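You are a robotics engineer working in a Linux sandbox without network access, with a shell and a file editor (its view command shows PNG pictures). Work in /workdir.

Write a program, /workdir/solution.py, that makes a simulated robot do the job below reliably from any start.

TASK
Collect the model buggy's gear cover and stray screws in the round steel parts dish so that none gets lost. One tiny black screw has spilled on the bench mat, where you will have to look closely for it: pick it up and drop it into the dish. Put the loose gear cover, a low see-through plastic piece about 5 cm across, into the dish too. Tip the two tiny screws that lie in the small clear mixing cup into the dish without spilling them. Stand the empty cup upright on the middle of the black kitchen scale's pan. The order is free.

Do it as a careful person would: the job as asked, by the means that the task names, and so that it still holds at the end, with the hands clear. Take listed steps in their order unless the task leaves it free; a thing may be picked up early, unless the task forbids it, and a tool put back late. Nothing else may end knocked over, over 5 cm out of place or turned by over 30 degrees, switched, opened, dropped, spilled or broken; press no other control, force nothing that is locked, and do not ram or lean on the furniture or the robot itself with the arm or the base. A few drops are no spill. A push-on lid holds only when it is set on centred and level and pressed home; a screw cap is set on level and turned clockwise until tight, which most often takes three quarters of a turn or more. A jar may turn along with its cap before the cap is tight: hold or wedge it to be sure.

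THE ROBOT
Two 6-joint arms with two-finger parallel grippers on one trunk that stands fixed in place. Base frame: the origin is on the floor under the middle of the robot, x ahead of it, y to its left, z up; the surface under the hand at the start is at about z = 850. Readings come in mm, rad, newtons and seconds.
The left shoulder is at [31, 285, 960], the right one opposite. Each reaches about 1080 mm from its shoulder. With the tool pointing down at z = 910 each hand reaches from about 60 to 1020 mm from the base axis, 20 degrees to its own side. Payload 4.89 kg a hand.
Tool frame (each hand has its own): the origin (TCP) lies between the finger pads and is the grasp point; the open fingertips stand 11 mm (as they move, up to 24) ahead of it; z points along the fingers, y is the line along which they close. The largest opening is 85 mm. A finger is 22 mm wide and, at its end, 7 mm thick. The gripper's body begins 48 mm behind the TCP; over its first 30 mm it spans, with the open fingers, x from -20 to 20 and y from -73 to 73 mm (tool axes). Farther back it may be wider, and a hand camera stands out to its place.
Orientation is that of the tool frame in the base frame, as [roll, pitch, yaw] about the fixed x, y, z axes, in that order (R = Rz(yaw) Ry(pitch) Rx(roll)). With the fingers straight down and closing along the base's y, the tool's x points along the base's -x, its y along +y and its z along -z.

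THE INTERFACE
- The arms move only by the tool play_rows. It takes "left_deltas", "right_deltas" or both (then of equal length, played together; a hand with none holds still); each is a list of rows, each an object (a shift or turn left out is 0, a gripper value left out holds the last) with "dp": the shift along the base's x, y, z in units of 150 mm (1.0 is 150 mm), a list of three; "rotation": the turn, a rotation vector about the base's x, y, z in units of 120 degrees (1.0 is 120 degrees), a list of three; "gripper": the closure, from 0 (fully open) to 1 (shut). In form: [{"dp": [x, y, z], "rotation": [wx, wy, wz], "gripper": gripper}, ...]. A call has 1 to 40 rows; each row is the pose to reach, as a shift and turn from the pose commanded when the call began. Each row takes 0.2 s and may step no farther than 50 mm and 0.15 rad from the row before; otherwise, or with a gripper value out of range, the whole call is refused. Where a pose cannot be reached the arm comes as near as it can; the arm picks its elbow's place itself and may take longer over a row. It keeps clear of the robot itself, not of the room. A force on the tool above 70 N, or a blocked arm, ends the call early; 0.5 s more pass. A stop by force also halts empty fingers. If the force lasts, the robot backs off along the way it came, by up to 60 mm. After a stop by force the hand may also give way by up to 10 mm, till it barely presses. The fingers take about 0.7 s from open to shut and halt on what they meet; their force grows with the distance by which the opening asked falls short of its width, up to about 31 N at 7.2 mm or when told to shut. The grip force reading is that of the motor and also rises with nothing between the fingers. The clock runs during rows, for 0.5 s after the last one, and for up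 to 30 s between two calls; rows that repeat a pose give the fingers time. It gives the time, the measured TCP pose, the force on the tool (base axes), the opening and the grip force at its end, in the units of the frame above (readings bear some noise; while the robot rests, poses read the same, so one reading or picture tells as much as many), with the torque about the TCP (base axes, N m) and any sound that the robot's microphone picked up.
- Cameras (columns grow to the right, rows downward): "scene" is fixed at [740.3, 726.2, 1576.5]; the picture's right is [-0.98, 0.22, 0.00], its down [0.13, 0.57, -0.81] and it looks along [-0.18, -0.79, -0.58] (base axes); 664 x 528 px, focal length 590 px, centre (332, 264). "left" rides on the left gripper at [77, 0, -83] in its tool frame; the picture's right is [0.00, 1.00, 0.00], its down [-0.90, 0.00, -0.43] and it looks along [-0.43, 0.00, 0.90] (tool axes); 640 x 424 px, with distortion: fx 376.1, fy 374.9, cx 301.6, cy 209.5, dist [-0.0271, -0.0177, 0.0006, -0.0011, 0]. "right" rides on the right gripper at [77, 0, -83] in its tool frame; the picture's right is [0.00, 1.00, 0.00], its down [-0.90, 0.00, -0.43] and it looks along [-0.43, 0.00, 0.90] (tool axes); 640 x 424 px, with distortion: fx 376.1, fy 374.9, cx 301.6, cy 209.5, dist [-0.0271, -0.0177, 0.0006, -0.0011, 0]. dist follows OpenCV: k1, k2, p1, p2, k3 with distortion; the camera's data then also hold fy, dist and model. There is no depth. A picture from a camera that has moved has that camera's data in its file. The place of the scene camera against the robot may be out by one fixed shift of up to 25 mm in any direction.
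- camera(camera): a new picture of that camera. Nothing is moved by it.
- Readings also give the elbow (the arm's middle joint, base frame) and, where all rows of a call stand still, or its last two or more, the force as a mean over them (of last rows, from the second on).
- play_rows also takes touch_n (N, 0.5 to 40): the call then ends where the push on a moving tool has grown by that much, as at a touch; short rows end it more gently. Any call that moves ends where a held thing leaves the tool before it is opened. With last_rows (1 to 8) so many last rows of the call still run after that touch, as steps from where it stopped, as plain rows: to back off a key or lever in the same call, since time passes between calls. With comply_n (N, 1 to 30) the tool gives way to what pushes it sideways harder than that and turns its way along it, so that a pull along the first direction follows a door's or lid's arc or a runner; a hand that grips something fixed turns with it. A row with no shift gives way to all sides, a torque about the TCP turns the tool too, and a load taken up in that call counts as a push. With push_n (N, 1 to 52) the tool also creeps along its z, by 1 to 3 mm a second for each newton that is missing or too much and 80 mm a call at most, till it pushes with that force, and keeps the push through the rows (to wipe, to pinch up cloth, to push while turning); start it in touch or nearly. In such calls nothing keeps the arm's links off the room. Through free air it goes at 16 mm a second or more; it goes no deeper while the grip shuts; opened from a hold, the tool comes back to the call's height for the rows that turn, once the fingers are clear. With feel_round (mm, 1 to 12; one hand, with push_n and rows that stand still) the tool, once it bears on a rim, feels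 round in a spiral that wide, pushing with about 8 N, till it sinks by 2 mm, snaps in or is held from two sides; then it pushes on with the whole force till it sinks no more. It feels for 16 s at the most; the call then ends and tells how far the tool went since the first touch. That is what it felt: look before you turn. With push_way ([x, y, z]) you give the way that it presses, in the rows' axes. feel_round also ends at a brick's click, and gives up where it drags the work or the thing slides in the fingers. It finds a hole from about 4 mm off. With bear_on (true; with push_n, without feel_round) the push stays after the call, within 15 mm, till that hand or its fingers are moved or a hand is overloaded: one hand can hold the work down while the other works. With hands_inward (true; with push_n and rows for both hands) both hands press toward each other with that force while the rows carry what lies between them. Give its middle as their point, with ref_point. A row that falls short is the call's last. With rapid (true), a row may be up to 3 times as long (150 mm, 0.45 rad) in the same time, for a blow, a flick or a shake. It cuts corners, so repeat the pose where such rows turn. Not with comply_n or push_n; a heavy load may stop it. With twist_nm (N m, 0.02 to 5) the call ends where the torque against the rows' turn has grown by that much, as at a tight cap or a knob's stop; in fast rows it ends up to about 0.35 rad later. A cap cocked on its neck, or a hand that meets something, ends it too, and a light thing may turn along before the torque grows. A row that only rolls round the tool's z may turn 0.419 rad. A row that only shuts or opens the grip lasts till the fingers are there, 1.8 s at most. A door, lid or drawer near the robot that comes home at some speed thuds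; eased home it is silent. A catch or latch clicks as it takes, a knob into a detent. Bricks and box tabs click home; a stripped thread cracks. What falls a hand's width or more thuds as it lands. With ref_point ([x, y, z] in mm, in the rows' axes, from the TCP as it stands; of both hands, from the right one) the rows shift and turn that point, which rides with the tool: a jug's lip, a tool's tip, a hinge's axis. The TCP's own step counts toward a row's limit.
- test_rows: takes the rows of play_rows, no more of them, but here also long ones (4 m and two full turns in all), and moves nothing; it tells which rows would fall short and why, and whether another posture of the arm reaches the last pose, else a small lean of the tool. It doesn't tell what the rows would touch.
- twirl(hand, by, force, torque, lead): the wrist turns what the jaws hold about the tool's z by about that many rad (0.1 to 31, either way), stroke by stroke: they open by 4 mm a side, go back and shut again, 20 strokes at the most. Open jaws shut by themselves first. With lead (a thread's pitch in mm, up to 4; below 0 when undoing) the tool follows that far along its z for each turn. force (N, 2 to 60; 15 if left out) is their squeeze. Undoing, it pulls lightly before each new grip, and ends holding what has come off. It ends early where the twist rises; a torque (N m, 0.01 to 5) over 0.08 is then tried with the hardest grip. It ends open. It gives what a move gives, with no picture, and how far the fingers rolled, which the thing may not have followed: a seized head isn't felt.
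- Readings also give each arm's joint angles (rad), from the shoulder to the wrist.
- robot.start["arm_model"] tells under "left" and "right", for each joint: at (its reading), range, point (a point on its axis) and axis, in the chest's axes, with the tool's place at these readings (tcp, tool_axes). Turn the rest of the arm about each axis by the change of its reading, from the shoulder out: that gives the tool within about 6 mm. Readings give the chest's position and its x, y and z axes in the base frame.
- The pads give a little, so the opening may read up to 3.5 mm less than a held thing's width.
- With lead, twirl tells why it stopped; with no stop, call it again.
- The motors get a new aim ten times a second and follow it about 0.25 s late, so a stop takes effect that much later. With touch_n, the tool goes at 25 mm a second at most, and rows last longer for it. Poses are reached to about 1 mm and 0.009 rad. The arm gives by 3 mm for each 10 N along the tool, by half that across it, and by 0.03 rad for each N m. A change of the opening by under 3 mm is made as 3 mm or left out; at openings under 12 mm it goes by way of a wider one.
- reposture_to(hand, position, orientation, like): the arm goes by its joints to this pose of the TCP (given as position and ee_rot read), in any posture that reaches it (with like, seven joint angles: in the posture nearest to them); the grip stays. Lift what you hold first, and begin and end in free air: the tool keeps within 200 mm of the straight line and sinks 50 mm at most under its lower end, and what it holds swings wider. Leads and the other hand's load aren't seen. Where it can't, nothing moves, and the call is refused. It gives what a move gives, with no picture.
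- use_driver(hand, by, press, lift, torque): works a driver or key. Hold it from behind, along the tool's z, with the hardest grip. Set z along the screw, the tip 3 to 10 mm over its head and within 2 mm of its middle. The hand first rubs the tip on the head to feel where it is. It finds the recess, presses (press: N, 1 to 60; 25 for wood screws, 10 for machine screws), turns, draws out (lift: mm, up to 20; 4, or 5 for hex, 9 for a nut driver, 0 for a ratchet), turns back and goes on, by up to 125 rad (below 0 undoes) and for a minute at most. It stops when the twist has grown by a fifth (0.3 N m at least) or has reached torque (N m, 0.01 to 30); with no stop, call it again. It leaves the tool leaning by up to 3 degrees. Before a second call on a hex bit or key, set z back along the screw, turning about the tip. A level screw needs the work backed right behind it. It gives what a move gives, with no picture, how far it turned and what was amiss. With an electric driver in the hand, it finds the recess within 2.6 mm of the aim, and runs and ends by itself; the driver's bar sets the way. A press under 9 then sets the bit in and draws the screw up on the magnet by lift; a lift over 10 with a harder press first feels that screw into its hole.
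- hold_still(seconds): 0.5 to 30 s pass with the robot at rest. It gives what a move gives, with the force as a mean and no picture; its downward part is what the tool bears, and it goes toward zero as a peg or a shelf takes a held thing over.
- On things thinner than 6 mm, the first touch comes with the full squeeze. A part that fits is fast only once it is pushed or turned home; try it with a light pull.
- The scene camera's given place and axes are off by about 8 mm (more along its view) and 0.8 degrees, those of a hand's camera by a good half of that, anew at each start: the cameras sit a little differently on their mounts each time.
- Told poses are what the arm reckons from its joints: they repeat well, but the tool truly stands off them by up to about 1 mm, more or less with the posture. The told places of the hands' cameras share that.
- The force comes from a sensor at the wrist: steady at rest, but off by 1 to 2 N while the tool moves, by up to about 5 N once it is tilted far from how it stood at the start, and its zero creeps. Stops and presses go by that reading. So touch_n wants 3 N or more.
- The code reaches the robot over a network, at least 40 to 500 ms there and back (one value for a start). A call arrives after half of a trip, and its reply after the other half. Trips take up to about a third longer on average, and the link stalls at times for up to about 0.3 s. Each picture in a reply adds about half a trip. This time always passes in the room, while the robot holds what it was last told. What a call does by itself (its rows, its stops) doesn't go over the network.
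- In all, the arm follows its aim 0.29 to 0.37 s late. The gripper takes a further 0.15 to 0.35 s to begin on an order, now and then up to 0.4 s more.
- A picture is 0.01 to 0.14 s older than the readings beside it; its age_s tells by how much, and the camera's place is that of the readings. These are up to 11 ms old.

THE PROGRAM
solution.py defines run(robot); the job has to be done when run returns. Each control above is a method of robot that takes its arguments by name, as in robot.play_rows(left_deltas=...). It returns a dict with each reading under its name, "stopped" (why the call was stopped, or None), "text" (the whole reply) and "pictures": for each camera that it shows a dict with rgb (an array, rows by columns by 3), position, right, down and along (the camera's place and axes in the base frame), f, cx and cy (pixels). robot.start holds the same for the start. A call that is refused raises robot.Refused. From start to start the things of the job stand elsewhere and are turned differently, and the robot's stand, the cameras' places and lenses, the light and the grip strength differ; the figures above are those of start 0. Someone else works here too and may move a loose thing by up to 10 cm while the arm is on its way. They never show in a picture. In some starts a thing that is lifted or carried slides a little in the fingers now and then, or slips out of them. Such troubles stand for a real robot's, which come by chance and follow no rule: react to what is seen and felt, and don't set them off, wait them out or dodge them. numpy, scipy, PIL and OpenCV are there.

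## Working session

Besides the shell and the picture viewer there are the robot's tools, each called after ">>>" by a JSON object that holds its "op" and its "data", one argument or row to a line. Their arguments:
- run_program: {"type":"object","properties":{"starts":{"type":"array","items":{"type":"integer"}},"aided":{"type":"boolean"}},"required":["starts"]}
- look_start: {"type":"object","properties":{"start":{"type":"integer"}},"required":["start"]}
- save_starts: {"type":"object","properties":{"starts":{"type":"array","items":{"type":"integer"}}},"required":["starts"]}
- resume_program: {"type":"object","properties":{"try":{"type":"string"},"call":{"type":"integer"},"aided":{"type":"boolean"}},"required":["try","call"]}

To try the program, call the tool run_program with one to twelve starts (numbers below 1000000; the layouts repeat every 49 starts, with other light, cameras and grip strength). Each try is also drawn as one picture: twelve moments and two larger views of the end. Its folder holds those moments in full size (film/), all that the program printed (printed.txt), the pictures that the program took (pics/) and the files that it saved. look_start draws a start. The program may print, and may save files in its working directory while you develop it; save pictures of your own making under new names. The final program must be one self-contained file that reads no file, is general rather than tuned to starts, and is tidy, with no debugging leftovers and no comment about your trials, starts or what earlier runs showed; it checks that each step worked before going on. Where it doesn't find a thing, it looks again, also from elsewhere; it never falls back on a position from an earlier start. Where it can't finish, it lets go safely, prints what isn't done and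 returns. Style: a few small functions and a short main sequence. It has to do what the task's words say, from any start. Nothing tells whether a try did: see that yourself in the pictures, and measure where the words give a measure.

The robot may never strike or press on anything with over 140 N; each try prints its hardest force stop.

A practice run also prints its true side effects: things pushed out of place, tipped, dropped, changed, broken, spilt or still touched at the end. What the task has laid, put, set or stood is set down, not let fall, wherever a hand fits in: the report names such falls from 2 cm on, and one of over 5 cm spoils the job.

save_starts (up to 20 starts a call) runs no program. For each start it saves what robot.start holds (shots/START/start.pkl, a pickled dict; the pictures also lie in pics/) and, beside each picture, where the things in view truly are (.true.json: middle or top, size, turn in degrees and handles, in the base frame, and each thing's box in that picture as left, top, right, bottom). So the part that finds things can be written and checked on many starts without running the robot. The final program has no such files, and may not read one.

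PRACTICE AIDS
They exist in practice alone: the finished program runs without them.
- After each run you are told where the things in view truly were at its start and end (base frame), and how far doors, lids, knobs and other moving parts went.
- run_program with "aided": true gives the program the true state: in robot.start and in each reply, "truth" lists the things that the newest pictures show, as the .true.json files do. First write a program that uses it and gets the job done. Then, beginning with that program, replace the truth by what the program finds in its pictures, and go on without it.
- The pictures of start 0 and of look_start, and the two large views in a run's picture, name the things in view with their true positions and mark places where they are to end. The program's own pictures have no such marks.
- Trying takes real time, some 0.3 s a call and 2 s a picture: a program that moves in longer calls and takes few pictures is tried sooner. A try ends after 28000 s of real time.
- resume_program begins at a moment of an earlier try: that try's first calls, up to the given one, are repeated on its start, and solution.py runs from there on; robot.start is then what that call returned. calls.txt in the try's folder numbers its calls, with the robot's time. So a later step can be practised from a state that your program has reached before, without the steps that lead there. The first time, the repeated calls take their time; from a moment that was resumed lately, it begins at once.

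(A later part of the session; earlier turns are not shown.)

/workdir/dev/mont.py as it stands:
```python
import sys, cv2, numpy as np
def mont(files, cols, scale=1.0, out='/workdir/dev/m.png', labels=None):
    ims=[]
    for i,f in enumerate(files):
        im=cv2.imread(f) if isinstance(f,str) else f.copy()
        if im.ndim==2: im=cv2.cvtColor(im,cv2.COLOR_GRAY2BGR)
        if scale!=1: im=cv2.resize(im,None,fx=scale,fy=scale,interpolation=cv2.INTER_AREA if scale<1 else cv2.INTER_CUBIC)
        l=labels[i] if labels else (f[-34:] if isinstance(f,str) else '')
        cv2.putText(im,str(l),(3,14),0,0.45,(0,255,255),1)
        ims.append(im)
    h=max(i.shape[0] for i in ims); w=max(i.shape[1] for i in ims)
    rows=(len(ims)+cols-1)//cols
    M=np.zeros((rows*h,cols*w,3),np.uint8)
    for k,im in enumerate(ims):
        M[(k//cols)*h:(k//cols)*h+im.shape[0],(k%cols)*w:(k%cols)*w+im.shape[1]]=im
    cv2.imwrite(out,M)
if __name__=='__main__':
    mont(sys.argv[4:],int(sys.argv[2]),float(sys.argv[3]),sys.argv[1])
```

>>> {"op": "run_program", "data": {
  "starts": [129,130,131,134,135,136,155,149,153,230]
}}

```text
start 129: the program ran to its end; ended at 340 s after 166 calls; force stops 0; side effects: none; picture: runs/043_start129/film.png
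truly, at the start (base frame, mm): steel parts dish middle [529.0, -315.0, 871.0], turned 130.0 degrees; clear gear cover middle [1033.0, 209.0, 858.0], turned -96.0 degrees; mixing cup middle [615.0, -85.0, 878.0], turned 4.0 degrees; kitchen scale pan top [558.0, 240.0, 868.0], turned -90.0 degrees; kitchen scale tare button middle [454.0, 185.0, 869.0], slid to -0.0 (shut 0.0, open 2.0)
truly, at the end (base frame, mm): motor screw middle [555.0, -310.0, 866.0], turned 85.0 degrees; steel parts dish middle [529.0, -315.0, 871.0], turned 130.0 degrees; clear gear cover middle [512.0, -323.0, 872.0], turned -127.0 degrees; mixing cup middle [560.0, 240.0, 896.0], turned 27.0 degrees; cover screw middle [542.0, -309.0, 865.0], turned 36.0 degrees; cover screw middle [534.0, -318.0, 866.0], turned 92.0 degrees; kitchen scale pan top [558.0, 240.0, 868.0], turned -90.0 degrees
truly, parts that move: kitchen scale tare button slides from 0 (shut) to 2 (open) mm: -0 at the start, -0 to -0 on the way, -0 at the end; steering knuckle turns from -25 (shut) to 25 (open) degrees: -0 at the start, -0 to -0 on the way, -0 at the end; front suspension arm turns from -2 (shut) to 11 (open) degrees: -0.1 at the start, -0.1 to -0.1 on the way, -0.1 at the end; front suspension arm turns from -2 (shut) to 11 (open) degrees: -0.1 at the start, -0.1 to -0.1 on the way, -0.1 at the end; tie rod slides from -7 (shut) to 7 (open) mm: -0 at the start, -0 to -0 on the way, -0 at the end; servo tester switch slides from 0 (shut) to 8 (open) mm: 0 at the start, 0 to 0 on the way, 0 at the end; servo tester knob turns from -70 (shut) to 70 (open) degrees: -0 at the start, -0 to -0 on the way, -0 at the end; steering bellcrank turns from -25 (shut) to 25 (open) degrees: -0 at the start, -0 to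 -0 on the way, -0 at the end

start 130: the program ran to its end; ended at 335 s after 165 calls; force stops 0; side effects: none; picture: runs/043_start130/film.png
truly, at the start (base frame, mm): steel parts dish middle [523.0, -159.0, 871.0], turned 70.0 degrees; clear gear cover middle [998.0, 64.0, 858.0], turned 13.0 degrees; mixing cup middle [457.0, 31.0, 878.0], turned 45.0 degrees; kitchen scale pan top [558.0, 240.0, 868.0], turned -90.0 degrees; kitchen scale tare button middle [454.0, 185.0, 869.0], slid to -0.0 (shut 0.0, open 2.0); kitchen scale middle [540.0, 240.0, 859.0], turned -90.0 degrees
truly, at the end (base frame, mm): motor screw middle [547.0, -149.0, 866.0], turned 30.0 degrees; steel parts dish middle [523.0, -159.0, 871.0], turned 70.0 degrees; clear gear cover middle [509.0, -163.0, 873.0], turned -81.0 degrees; mixing cup middle [558.0, 241.0, 896.0], turned 50.0 degrees; cover screw middle [501.0, -196.0, 865.0], turned -80.0 degrees; cover screw middle [535.0, -168.0, 865.0], turned 71.0 degrees; kitchen scale pan top [558.0, 240.0, 868.0], turned -90.0 degrees
truly, parts that move: kitchen scale tare button slides from 0 (shut) to 2 (open) mm: -0 at the start, -0 to -0 on the way, -0 at the end; steering knuckle turns from -25 (shut) to 25 (open) degrees: -0 at the start, -0 to -0 on the way, -0 at the end; front suspension arm turns from -2 (shut) to 11 (open) degrees: -0.1 at the start, -0.1 to -0.1 on the way, -0.1 at the end; front suspension arm turns from -2 (shut) to 11 (open) degrees: -0.1 at the start, -0.1 to -0.1 on the way, -0.1 at the end; tie rod slides from -7 (shut) to 7 (open) mm: -0 at the start, -0 to -0 on the way, -0 at the end; servo tester switch slides from 0 (shut) to 8 (open) mm: 0 at the start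, 0 to 0 on the way, 0 at the end; servo tester knob turns from -70 (shut) to 70 (open) degrees: -0 at the start, -0 to -0 on the way, -0 at the end; steering bellcrank turns from -25 (shut) to 25 (open) degrees: -0 at the start, -0 to -0 on the way, -0 at the end

start 131: the program ran to its end; ended at 296 s after 161 calls; force stops 0; side effects: none; picture: runs/043_start131/film.png
truly, at the start (base frame, mm): steel parts dish middle [439.0, -440.0, 871.0], turned -147.0 degrees; clear gear cover middle [901.0, -144.0, 858.0], turned 29.0 degrees; mixing cup middle [466.0, -38.0, 878.0], turned 121.0 degrees; kitchen scale pan top [508.0, 140.0, 868.0], turned -90.0 degrees; kitchen scale tare button middle [404.0, 85.0, 869.0], slid to -0.0 (shut 0.0, open 2.0); battery pack middle [660.0, -360.0, 858.0], turned -102.0 degrees; battery pack middle [665.0, -430.0, 858.0], turned -10.0 degrees; kitchen scale middle [490.0, 140.0, 859.0], turned -90.0 degrees; battery pack middle [730.0, -400.0, 858.0], turned -82.0 degrees
truly, at the end (base frame, mm): steel parts dish middle [439.0, -440.0, 871.0], turned -147.0 degrees; clear gear cover middle [445.0, -424.0, 872.0], turned -50.0 degrees; mixing cup middle [510.0, 140.0, 896.0], turned 128.0 degrees; kitchen scale pan top [508.0, 140.0, 868.0], turned -90.0 degrees
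truly, parts that move: kitchen scale tare button slides from 0 (shut) to 2 (open) mm: -0 at the start, -0 to -0 on the way, -0 at the end; servo tester switch slides from 0 (shut) to 8 (open) mm: 0 at the start, 0 to 0 on the way, 0 at the end; servo tester knob turns from -70 (shut) to 70 (open) degrees: -0 at the start, -0 to -0 on the way, -0 at the end; front suspension arm turns from -2 (shut) to 11 (open) degrees: -0.1 at the start, -0.1 to -0.1 on the way, -0.1 at the end; tie rod slides from -7 (shut) to 7 (open) mm: -0 at the start, -0 to -0 on the way, -0 at the end; pit stand turntable turns from 0 (shut) to 360 (open) degrees: 30 at the start, 30 to 30 on the way, 30 at the end; steering bellcrank turns from -25 (shut) to 25 (open) degrees: -0 at the start, -0 to -0 on the way, -0 at the end; steering rack slides from -7 (shut) to 7 (open) mm: -0 at the start, -0 to -0 on the way, -0 at the end

start 134: the program ran to its end; ended at 292 s after 161 calls; force stops 0; side effects: none; picture: runs/043_start134/film.png
truly, at the start (base frame, mm): steel parts dish middle [495.0, -199.0, 871.0], turned 66.0 degrees; clear gear cover middle [847.0, -149.0, 858.0], turned 104.0 degrees; mixing cup middle [441.0, 53.0, 878.0], turned -39.0 degrees; kitchen scale pan top [558.0, 190.0, 868.0], turned -90.0 degrees; kitchen scale tare button middle [454.0, 135.0, 869.0], slid to -0.0 (shut 0.0, open 2.0); kitchen scale middle [540.0, 190.0, 859.0], turned -90.0 degrees; battery pack middle [710.0, -310.0, 858.0], turned -102.0 degrees
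truly, at the end (base frame, mm): steel parts dish middle [495.0, -199.0, 871.0], turned 66.0 degrees; clear gear cover middle [487.0, -215.0, 872.0], turned 173.0 degrees; mixing cup middle [559.0, 191.0, 896.0], turned -28.0 degrees; kitchen scale pan top [558.0, 190.0, 868.0], turned -90.0 degrees
truly, parts that move: kitchen scale tare button slides from 0 (shut) to 2 (open) mm: -0 at the start, -0 to -0 on the way, -0 at the end; servo tester switch slides from 0 (shut) to 8 (open) mm: 0 at the start, 0 to 0 on the way, 0 at the end; servo tester knob turns from -70 (shut) to 70 (open) degrees: -0 at the start, -0 to -0 on the way, -0 at the end; front suspension arm turns from -2 (shut) to 11 (open) degrees: -0.1 at the start, -0.1 to -0.1 on the way, -0.1 at the end; tie rod slides from -7 (shut) to 7 (open) mm: -0 at the start, -0 to -0 on the way, -0 at the end; steering bellcrank turns from -25 (shut) to 25 (open) degrees: -0 at the start, -0 to -0 on the way, -0 at the end; front suspension arm turns from -2 (shut) to 11 (open) degrees: -0.1 at the start, -0.1 to -0.1 on the way, -0.1 at the end; front suspension arm turns from -2 (shut) to 11 (open) degrees: -0.1 at the start, -0.1 to -0.1 on the way, -0.1 at the end

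start 135: the program ran to its end; ended at 405 s after 219 calls; force stops 0; side effects: none; picture: runs/043_start135/film.png
truly, at the start (base frame, mm): steel parts dish middle [494.0, -265.0, 871.0], turned 97.0 degrees; clear gear cover middle [1046.0, -167.0, 858.0], turned 136.0 degrees; mixing cup middle [423.0, -133.0, 878.0], turned 111.0 degrees; kitchen scale pan top [558.0, 190.0, 868.0], turned -90.0 degrees; kitchen scale tare button middle [454.0, 135.0, 869.0], slid to -0.0 (shut 0.0, open 2.0); kitchen scale middle [540.0, 190.0, 859.0], turned -90.0 degrees; front suspension arm middle [738.0, 137.0, 875.0], turned to -0.1 degrees (shut -2.0, open 11.0); ribbed front wheel middle [740.0, 100.0, 877.0], turned 0.0 degrees
truly, at the end (base frame, mm): steel parts dish middle [494.0, -265.0, 871.0], turned 97.0 degrees; clear gear cover middle [489.0, -252.0, 873.0], turned 161.0 degrees; mixing cup middle [561.0, 190.0, 896.0], turned 138.0 degrees; kitchen scale pan top [558.0, 190.0, 868.0], turned -90.0 degrees
truly, parts that move: kitchen scale tare button slides from 0 (shut) to 2 (open) mm: -0 at the start, -0 to -0 on the way, -0 at the end; front suspension arm turns from -2 (shut) to 11 (open) degrees: -0.1 at the start, -0.1 to -0.1 on the way, -0.1 at the end; servo tester switch slides from 0 (shut) to 8 (open) mm: 0 at the start, 0 to 0 on the way, 0 at the end; servo tester knob turns from -70 (shut) to 70 (open) degrees: -0 at the start, -0 to -0 on the way, -0 at the end; tie rod slides from -7 (shut) to 7 (open) mm: -0 at the start, -0 to -0 on the way, -0 at the end; steering bellcrank turns from -25 (shut) to 25 (open) degrees: -0 at the start, -0 to -0 on the way, -0 at the end; steering rack slides from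 -7 (shut) to 7 (open) mm: -0 at the start, -0 to -0 on the way, -0 at the end; steering bellcrank turns from -25 (shut) to 25 (open) degrees: -0 at the start, -0 to -0 on the way, -0 at the end
empty_cup: the cup does not stand empty on the middle of the pan

start 136: the program ran to its end; ended at 315 s after 161 calls; force stops 0; side effects: none; picture: runs/043_start136/film.png
truly, at the start (base frame, mm): steel parts dish middle [492.0, -351.0, 871.0], turned 15.0 degrees; clear gear cover middle [1016.0, -70.0, 858.0], turned 33.0 degrees; mixing cup middle [608.0, 20.0, 878.0], turned -34.0 degrees; kitchen scale pan top [558.0, 190.0, 868.0], turned -90.0 degrees; kitchen scale tare button middle [454.0, 135.0, 869.0], slid to -0.0 (shut 0.0, open 2.0); kitchen scale middle [540.0, 190.0, 859.0], turned -90.0 degrees; ribbed front wheel middle [740.0, 100.0, 877.0], turned 0.0 degrees; front suspension arm middle [738.0, 137.0, 875.0], turned to -0.1 degrees (shut -2.0, open 11.0); front suspension arm middle [736.0, 214.0, 875.0], turned to -0.1 degrees (shut -2.0, open 11.0)
truly, at the end (base frame, mm): steel parts dish middle [492.0, -351.0, 871.0], turned 15.0 degrees; clear gear cover middle [500.0, -365.0, 873.0], turned -17.0 degrees; mixing cup middle [560.0, 189.0, 896.0], turned -25.0 degrees; kitchen scale pan top [558.0, 190.0, 868.0], turned -90.0 degrees
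truly, parts that move: kitchen scale tare button slides from 0 (shut) to 2 (open) mm: -0 at the start, -0 to -0 on the way, -0 at the end; front suspension arm turns from -2 (shut) to 11 (open) degrees: -0.1 at the start, -0.1 to -0.1 on the way, -0.1 at the end; front suspension arm turns from -2 (shut) to 11 (open) degrees: -0.1 at the start, -0.1 to -0.1 on the way, -0.1 at the end; steering knuckle turns from -25 (shut) to 25 (open) degrees: -0 at the start, -0 to -0 on the way, -0 at the end; servo tester switch slides from 0 (shut) to 8 (open) mm: 0 at the start, 0 to 0 on the way, 0 at the end; servo tester knob turns from -70 (shut) to 70 (open) degrees: -0 at the start, -0 to -0 on the way, -0 at the end; front suspension arm turns from -2 (shut) to 11 (open) degrees: -0.1 at the start, -0.1 to -0.1 on the way, -0.1 at the end; tie rod slides from -7 (shut) to 7 (open) mm: -0 at the start, -0 to -0 on the way, -0 at the end

start 155: the program ran to its end; ended at 343 s after 163 calls; force stops 0; side effects: none; picture: runs/043_start155/film.png
truly, at the start (base frame, mm): steel parts dish middle [646.0, -195.0, 871.0], turned -172.0 degrees; clear gear cover middle [1002.0, 22.0, 858.0], turned 53.0 degrees; mixing cup middle [691.0, 35.0, 878.0], turned -95.0 degrees; kitchen scale pan top [608.0, 190.0, 868.0], turned -90.0 degrees; kitchen scale tare button middle [504.0, 135.0, 869.0], slid to -0.0 (shut 0.0, open 2.0); kitchen scale middle [590.0, 190.0, 859.0], turned -90.0 degrees
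truly, at the end (base frame, mm): motor screw middle [664.0, -188.0, 867.0], turned -164.0 degrees; steel parts dish middle [646.0, -195.0, 871.0], turned -172.0 degrees; clear gear cover middle [635.0, -180.0, 873.0], turned 50.0 degrees; mixing cup middle [610.0, 191.0, 896.0], turned -83.0 degrees; cover screw middle [650.0, -210.0, 865.0], turned -135.0 degrees; cover screw middle [655.0, -222.0, 865.0], turned 25.0 degrees; kitchen scale pan top [608.0, 190.0, 868.0], turned -90.0 degrees
truly, parts that move: kitchen scale tare button slides from 0 (shut) to 2 (open) mm: -0 at the start, -0 to -0 on the way, -0 at the end; steering knuckle turns from -25 (shut) to 25 (open) degrees: -0 at the start, -0 to -0 on the way, -0 at the end; servo tester switch slides from 0 (shut) to 8 (open) mm: 0 at the start, 0 to 0 on the way, 0 at the end; servo tester knob turns from -70 (shut) to 70 (open) degrees: -0 at the start, -0 to -0 on the way, -0 at the end; front suspension arm turns from -2 (shut) to 11 (open) degrees: -0.1 at the start, -0.1 to -0.1 on the way, -0.1 at the end; tie rod slides from -7 (shut) to 7 (open) mm: -0 at the start, -0 to -0 on the way, -0 at the end; steering bellcrank turns from -25 (shut) to 25 (open) degrees: -0 at the start, -0 to -0 on the way, -0 at the end; front suspension arm turns from -2 (shut) to 11 (open) degrees: -0.1 at the start, -0.1 to -0.1 on the way, -0.1 at the end

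start 149: the program ran to its end; ended at 313 s after 163 calls; force stops 0; side effects: none; picture: runs/043_start149/film.png
truly, at the start (base frame, mm): steel parts dish middle [461.0, -41.0, 871.0], turned 178.0 degrees; clear gear cover middle [984.0, 34.0, 858.0], turned 101.0 degrees; mixing cup middle [555.0, 84.0, 878.0], turned 45.0 degrees; kitchen scale pan top [508.0, 240.0, 868.0], turned -90.0 degrees; battery pack middle [660.0, -260.0, 858.0], turned -102.0 degrees; battery pack middle [665.0, -330.0, 858.0], turned -10.0 degrees; brushed motor middle [740.0, -170.0, 866.0], turned -90.0 degrees; brushed motor middle [755.0, -225.0, 866.0], turned -90.0 degrees; battery pack middle [730.0, -300.0, 858.0], turned -82.0 degrees; kitchen scale tare button middle [404.0, 185.0, 869.0], slid to -0.0 (shut 0.0, open 2.0); kitchen scale middle [490.0, 240.0, 859.0], turned -90.0 degrees; cross wrench middle [765.0, -29.0, 854.0], turned -104.0 degrees; run-in stand switch middle [842.0, -198.0, 880.0], slid to 0.0 (shut 0.0, open 8.0); run-in voltage dial middle [844.0, -249.0, 884.0], turned to 0.0 degrees (shut 0.0, open 90.0)
truly, at the end (base frame, mm): motor screw middle [485.0, -21.0, 866.0], turned 41.0 degrees; steel parts dish middle [461.0, -41.0, 871.0], turned 178.0 degrees; clear gear cover middle [481.0, -50.0, 875.0], turned 76.0 degrees; mixing cup middle [506.0, 240.0, 896.0], turned -34.0 degrees; cover screw middle [500.0, -35.0, 865.0], turned 125.0 degrees; cover screw middle [466.0, -52.0, 866.0], turned -137.0 degrees; kitchen scale pan top [508.0, 240.0, 868.0], turned -90.0 degrees
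truly, parts that move: kitchen scale tare button slides from 0 (shut) to 2 (open) mm: -0 at the start, -0 to -0 on the way, -0 at the end; run-in stand switch slides from 0 (shut) to 8 (open) mm: 0 at the start, 0 to 0 on the way, 0 at the end; run-in voltage dial turns from 0 (shut) to 90 (open) degrees: 0 at the start, 0 to 0 on the way, 0 at the end; front suspension arm turns from -2 (shut) to 11 (open) degrees: -0.1 at the start, -0.1 to -0.1 on the way, -0.1 at the end; servo tester switch slides from 0 (shut) to 8 (open) mm: 0 at the start, 0 to 0 on the way, 0 at the end; steering bellcrank turns from -25 (shut) to 25 (open) degrees: -0 at the start, -0 to -0 on the way, -0 at the end; front suspension arm turns from -2 (shut) to 11 (open) degrees: -0.1 at the start, -0.1 to -0.1 on the way, -0.1 at the end; servo tester knob turns from -70 (shut) to 70 (open) degrees: -0 at the start, -0 to -0 on the way, -0 at the end

start 153: the program ran to its end; ended at 350 s after 185 calls; force stops 0; side effects: none; picture: runs/043_start153/film.png
truly, at the start (base frame, mm): steel parts dish middle [534.0, -260.0, 871.0], turned 158.0 degrees; clear gear cover middle [752.0, -207.0, 858.0], turned -141.0 degrees; mixing cup middle [490.0, -33.0, 878.0], turned -69.0 degrees; kitchen scale pan top [558.0, 140.0, 868.0], turned -90.0 degrees; kitchen scale tare button middle [454.0, 85.0, 869.0], slid to -0.0 (shut 0.0, open 2.0); kitchen scale middle [540.0, 140.0, 859.0], turned -90.0 degrees; front suspension arm middle [736.0, 164.0, 875.0], turned to -0.1 degrees (shut -2.0, open 11.0); front suspension arm middle [738.0, 87.0, 875.0], turned to -0.1 degrees (shut -2.0, open 11.0); steering knuckle middle [740.0, 60.0, 877.0], turned to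 -0.0 degrees (shut -25.0, open 25.0); steering knuckle middle [738.0, 192.0, 877.0], turned to -0.0 degrees (shut -25.0, open 25.0); ribbed front wheel middle [740.0, 50.0, 877.0], turned 0.0 degrees; ribbed front wheel middle [738.0, 198.0, 877.0], turned -3.0 degrees
truly, at the end (base frame, mm): steel parts dish middle [534.0, -260.0, 871.0], turned 158.0 degrees; clear gear cover middle [528.0, -246.0, 872.0], turned 152.0 degrees; mixing cup middle [560.0, 141.0, 896.0], turned -56.0 degrees; kitchen scale pan top [558.0, 140.0, 868.0], turned -90.0 degrees
truly, parts that move: kitchen scale tare button slides from 0 (shut) to 2 (open) mm: -0 at the start, -0 to -0 on the way, -0 at the end; front suspension arm turns from -2 (shut) to 11 (open) degrees: -0.1 at the start, -0.1 to -0.1 on the way, -0.1 at the end; front suspension arm turns from -2 (shut) to 11 (open) degrees: -0.1 at the start, -0.1 to -0.1 on the way, -0.1 at the end; steering knuckle turns from -25 (shut) to 25 (open) degrees: -0 at the start, -0 to -0 on the way, -0 at the end; steering knuckle turns from -25 (shut) to 25 (open) degrees: -0 at the start, -0 to -0 on the way, -0 at the end; servo tester switch slides from 0 (shut) to 8 (open) mm: 0 at the start, 0 to 0 on the way, 0 at the end; servo tester knob turns from -70 (shut) to 70 (open) degrees: -0 at the start, -0 to -0 on the way, -0 at the end; steering knuckle turns from -25 (shut) to 25 (open) degrees: -0 at the start, -0 to -0 on the way, -0 at the end
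collect_screw: the screw slipped out of the fingers

start 230: the program ran to its end; ended at 319 s after 160 calls; force stops 0; side effects: none; picture: runs/043_start230/film.png
truly, at the start (base frame, mm): steel parts dish middle [580.0, -423.0, 871.0], turned -138.0 degrees; clear gear cover middle [796.0, 30.0, 858.0], turned -39.0 degrees; mixing cup middle [548.0, 60.0, 878.0], turned -131.0 degrees; kitchen scale pan top [608.0, 190.0, 868.0], turned -90.0 degrees; kitchen scale tare button middle [504.0, 135.0, 869.0], slid to -0.0 (shut 0.0, open 2.0); kitchen scale middle [590.0, 190.0, 859.0], turned -90.0 degrees
truly, at the end (base frame, mm): steel parts dish middle [580.0, -423.0, 871.0], turned -138.0 degrees; clear gear cover middle [568.0, -416.0, 873.0], turned -75.0 degrees; mixing cup middle [611.0, 190.0, 896.0], turned -158.0 degrees; kitchen scale pan top [608.0, 190.0, 868.0], turned -90.0 degrees
truly, parts that move: kitchen scale tare button slides from 0 (shut) to 2 (open) mm: -0 at the start, -0 to -0 on the way, -0 at the end; steering knuckle turns from -25 (shut) to 25 (open) degrees: -0 at the start, -0 to -0 on the way, -0 at the end; servo tester switch slides from 0 (shut) to 8 (open) mm: 0 at the start, 0 to 0 on the way, 0 at the end; servo tester knob turns from -70 (shut) to 70 (open) degrees: -0 at the start, -0 to -0 on the way, -0 at the end; front suspension arm turns from -2 (shut) to 11 (open) degrees: -0.1 at the start, -0.1 to -0.1 on the way, -0.1 at the end; tie rod slides from -7 (shut) to 7 (open) mm: -0 at the start, -0 to -0 on the way, -0 at the end; steering rack slides from -7 (shut) to 7 (open) mm: -0 at the start, -0 to -0 on the way, -0 at the end; steering bellcrank turns from -25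 (shut) to 25 (open) degrees: -0 at the start, -0 to -0 on the way, -0 at the end
```

```bash
cd /workdir && diff dev/sol.py solution.py && wc -l solution.py && python3 dev/endview.py 043 129:529,-315 130:523,-159 131:439,-440 134:495,-199 135:494,-265 136:492,-351 155:646,-195 149:461,-41 153:534,-260 230:580,-423
```

```text
936 solution.py
```

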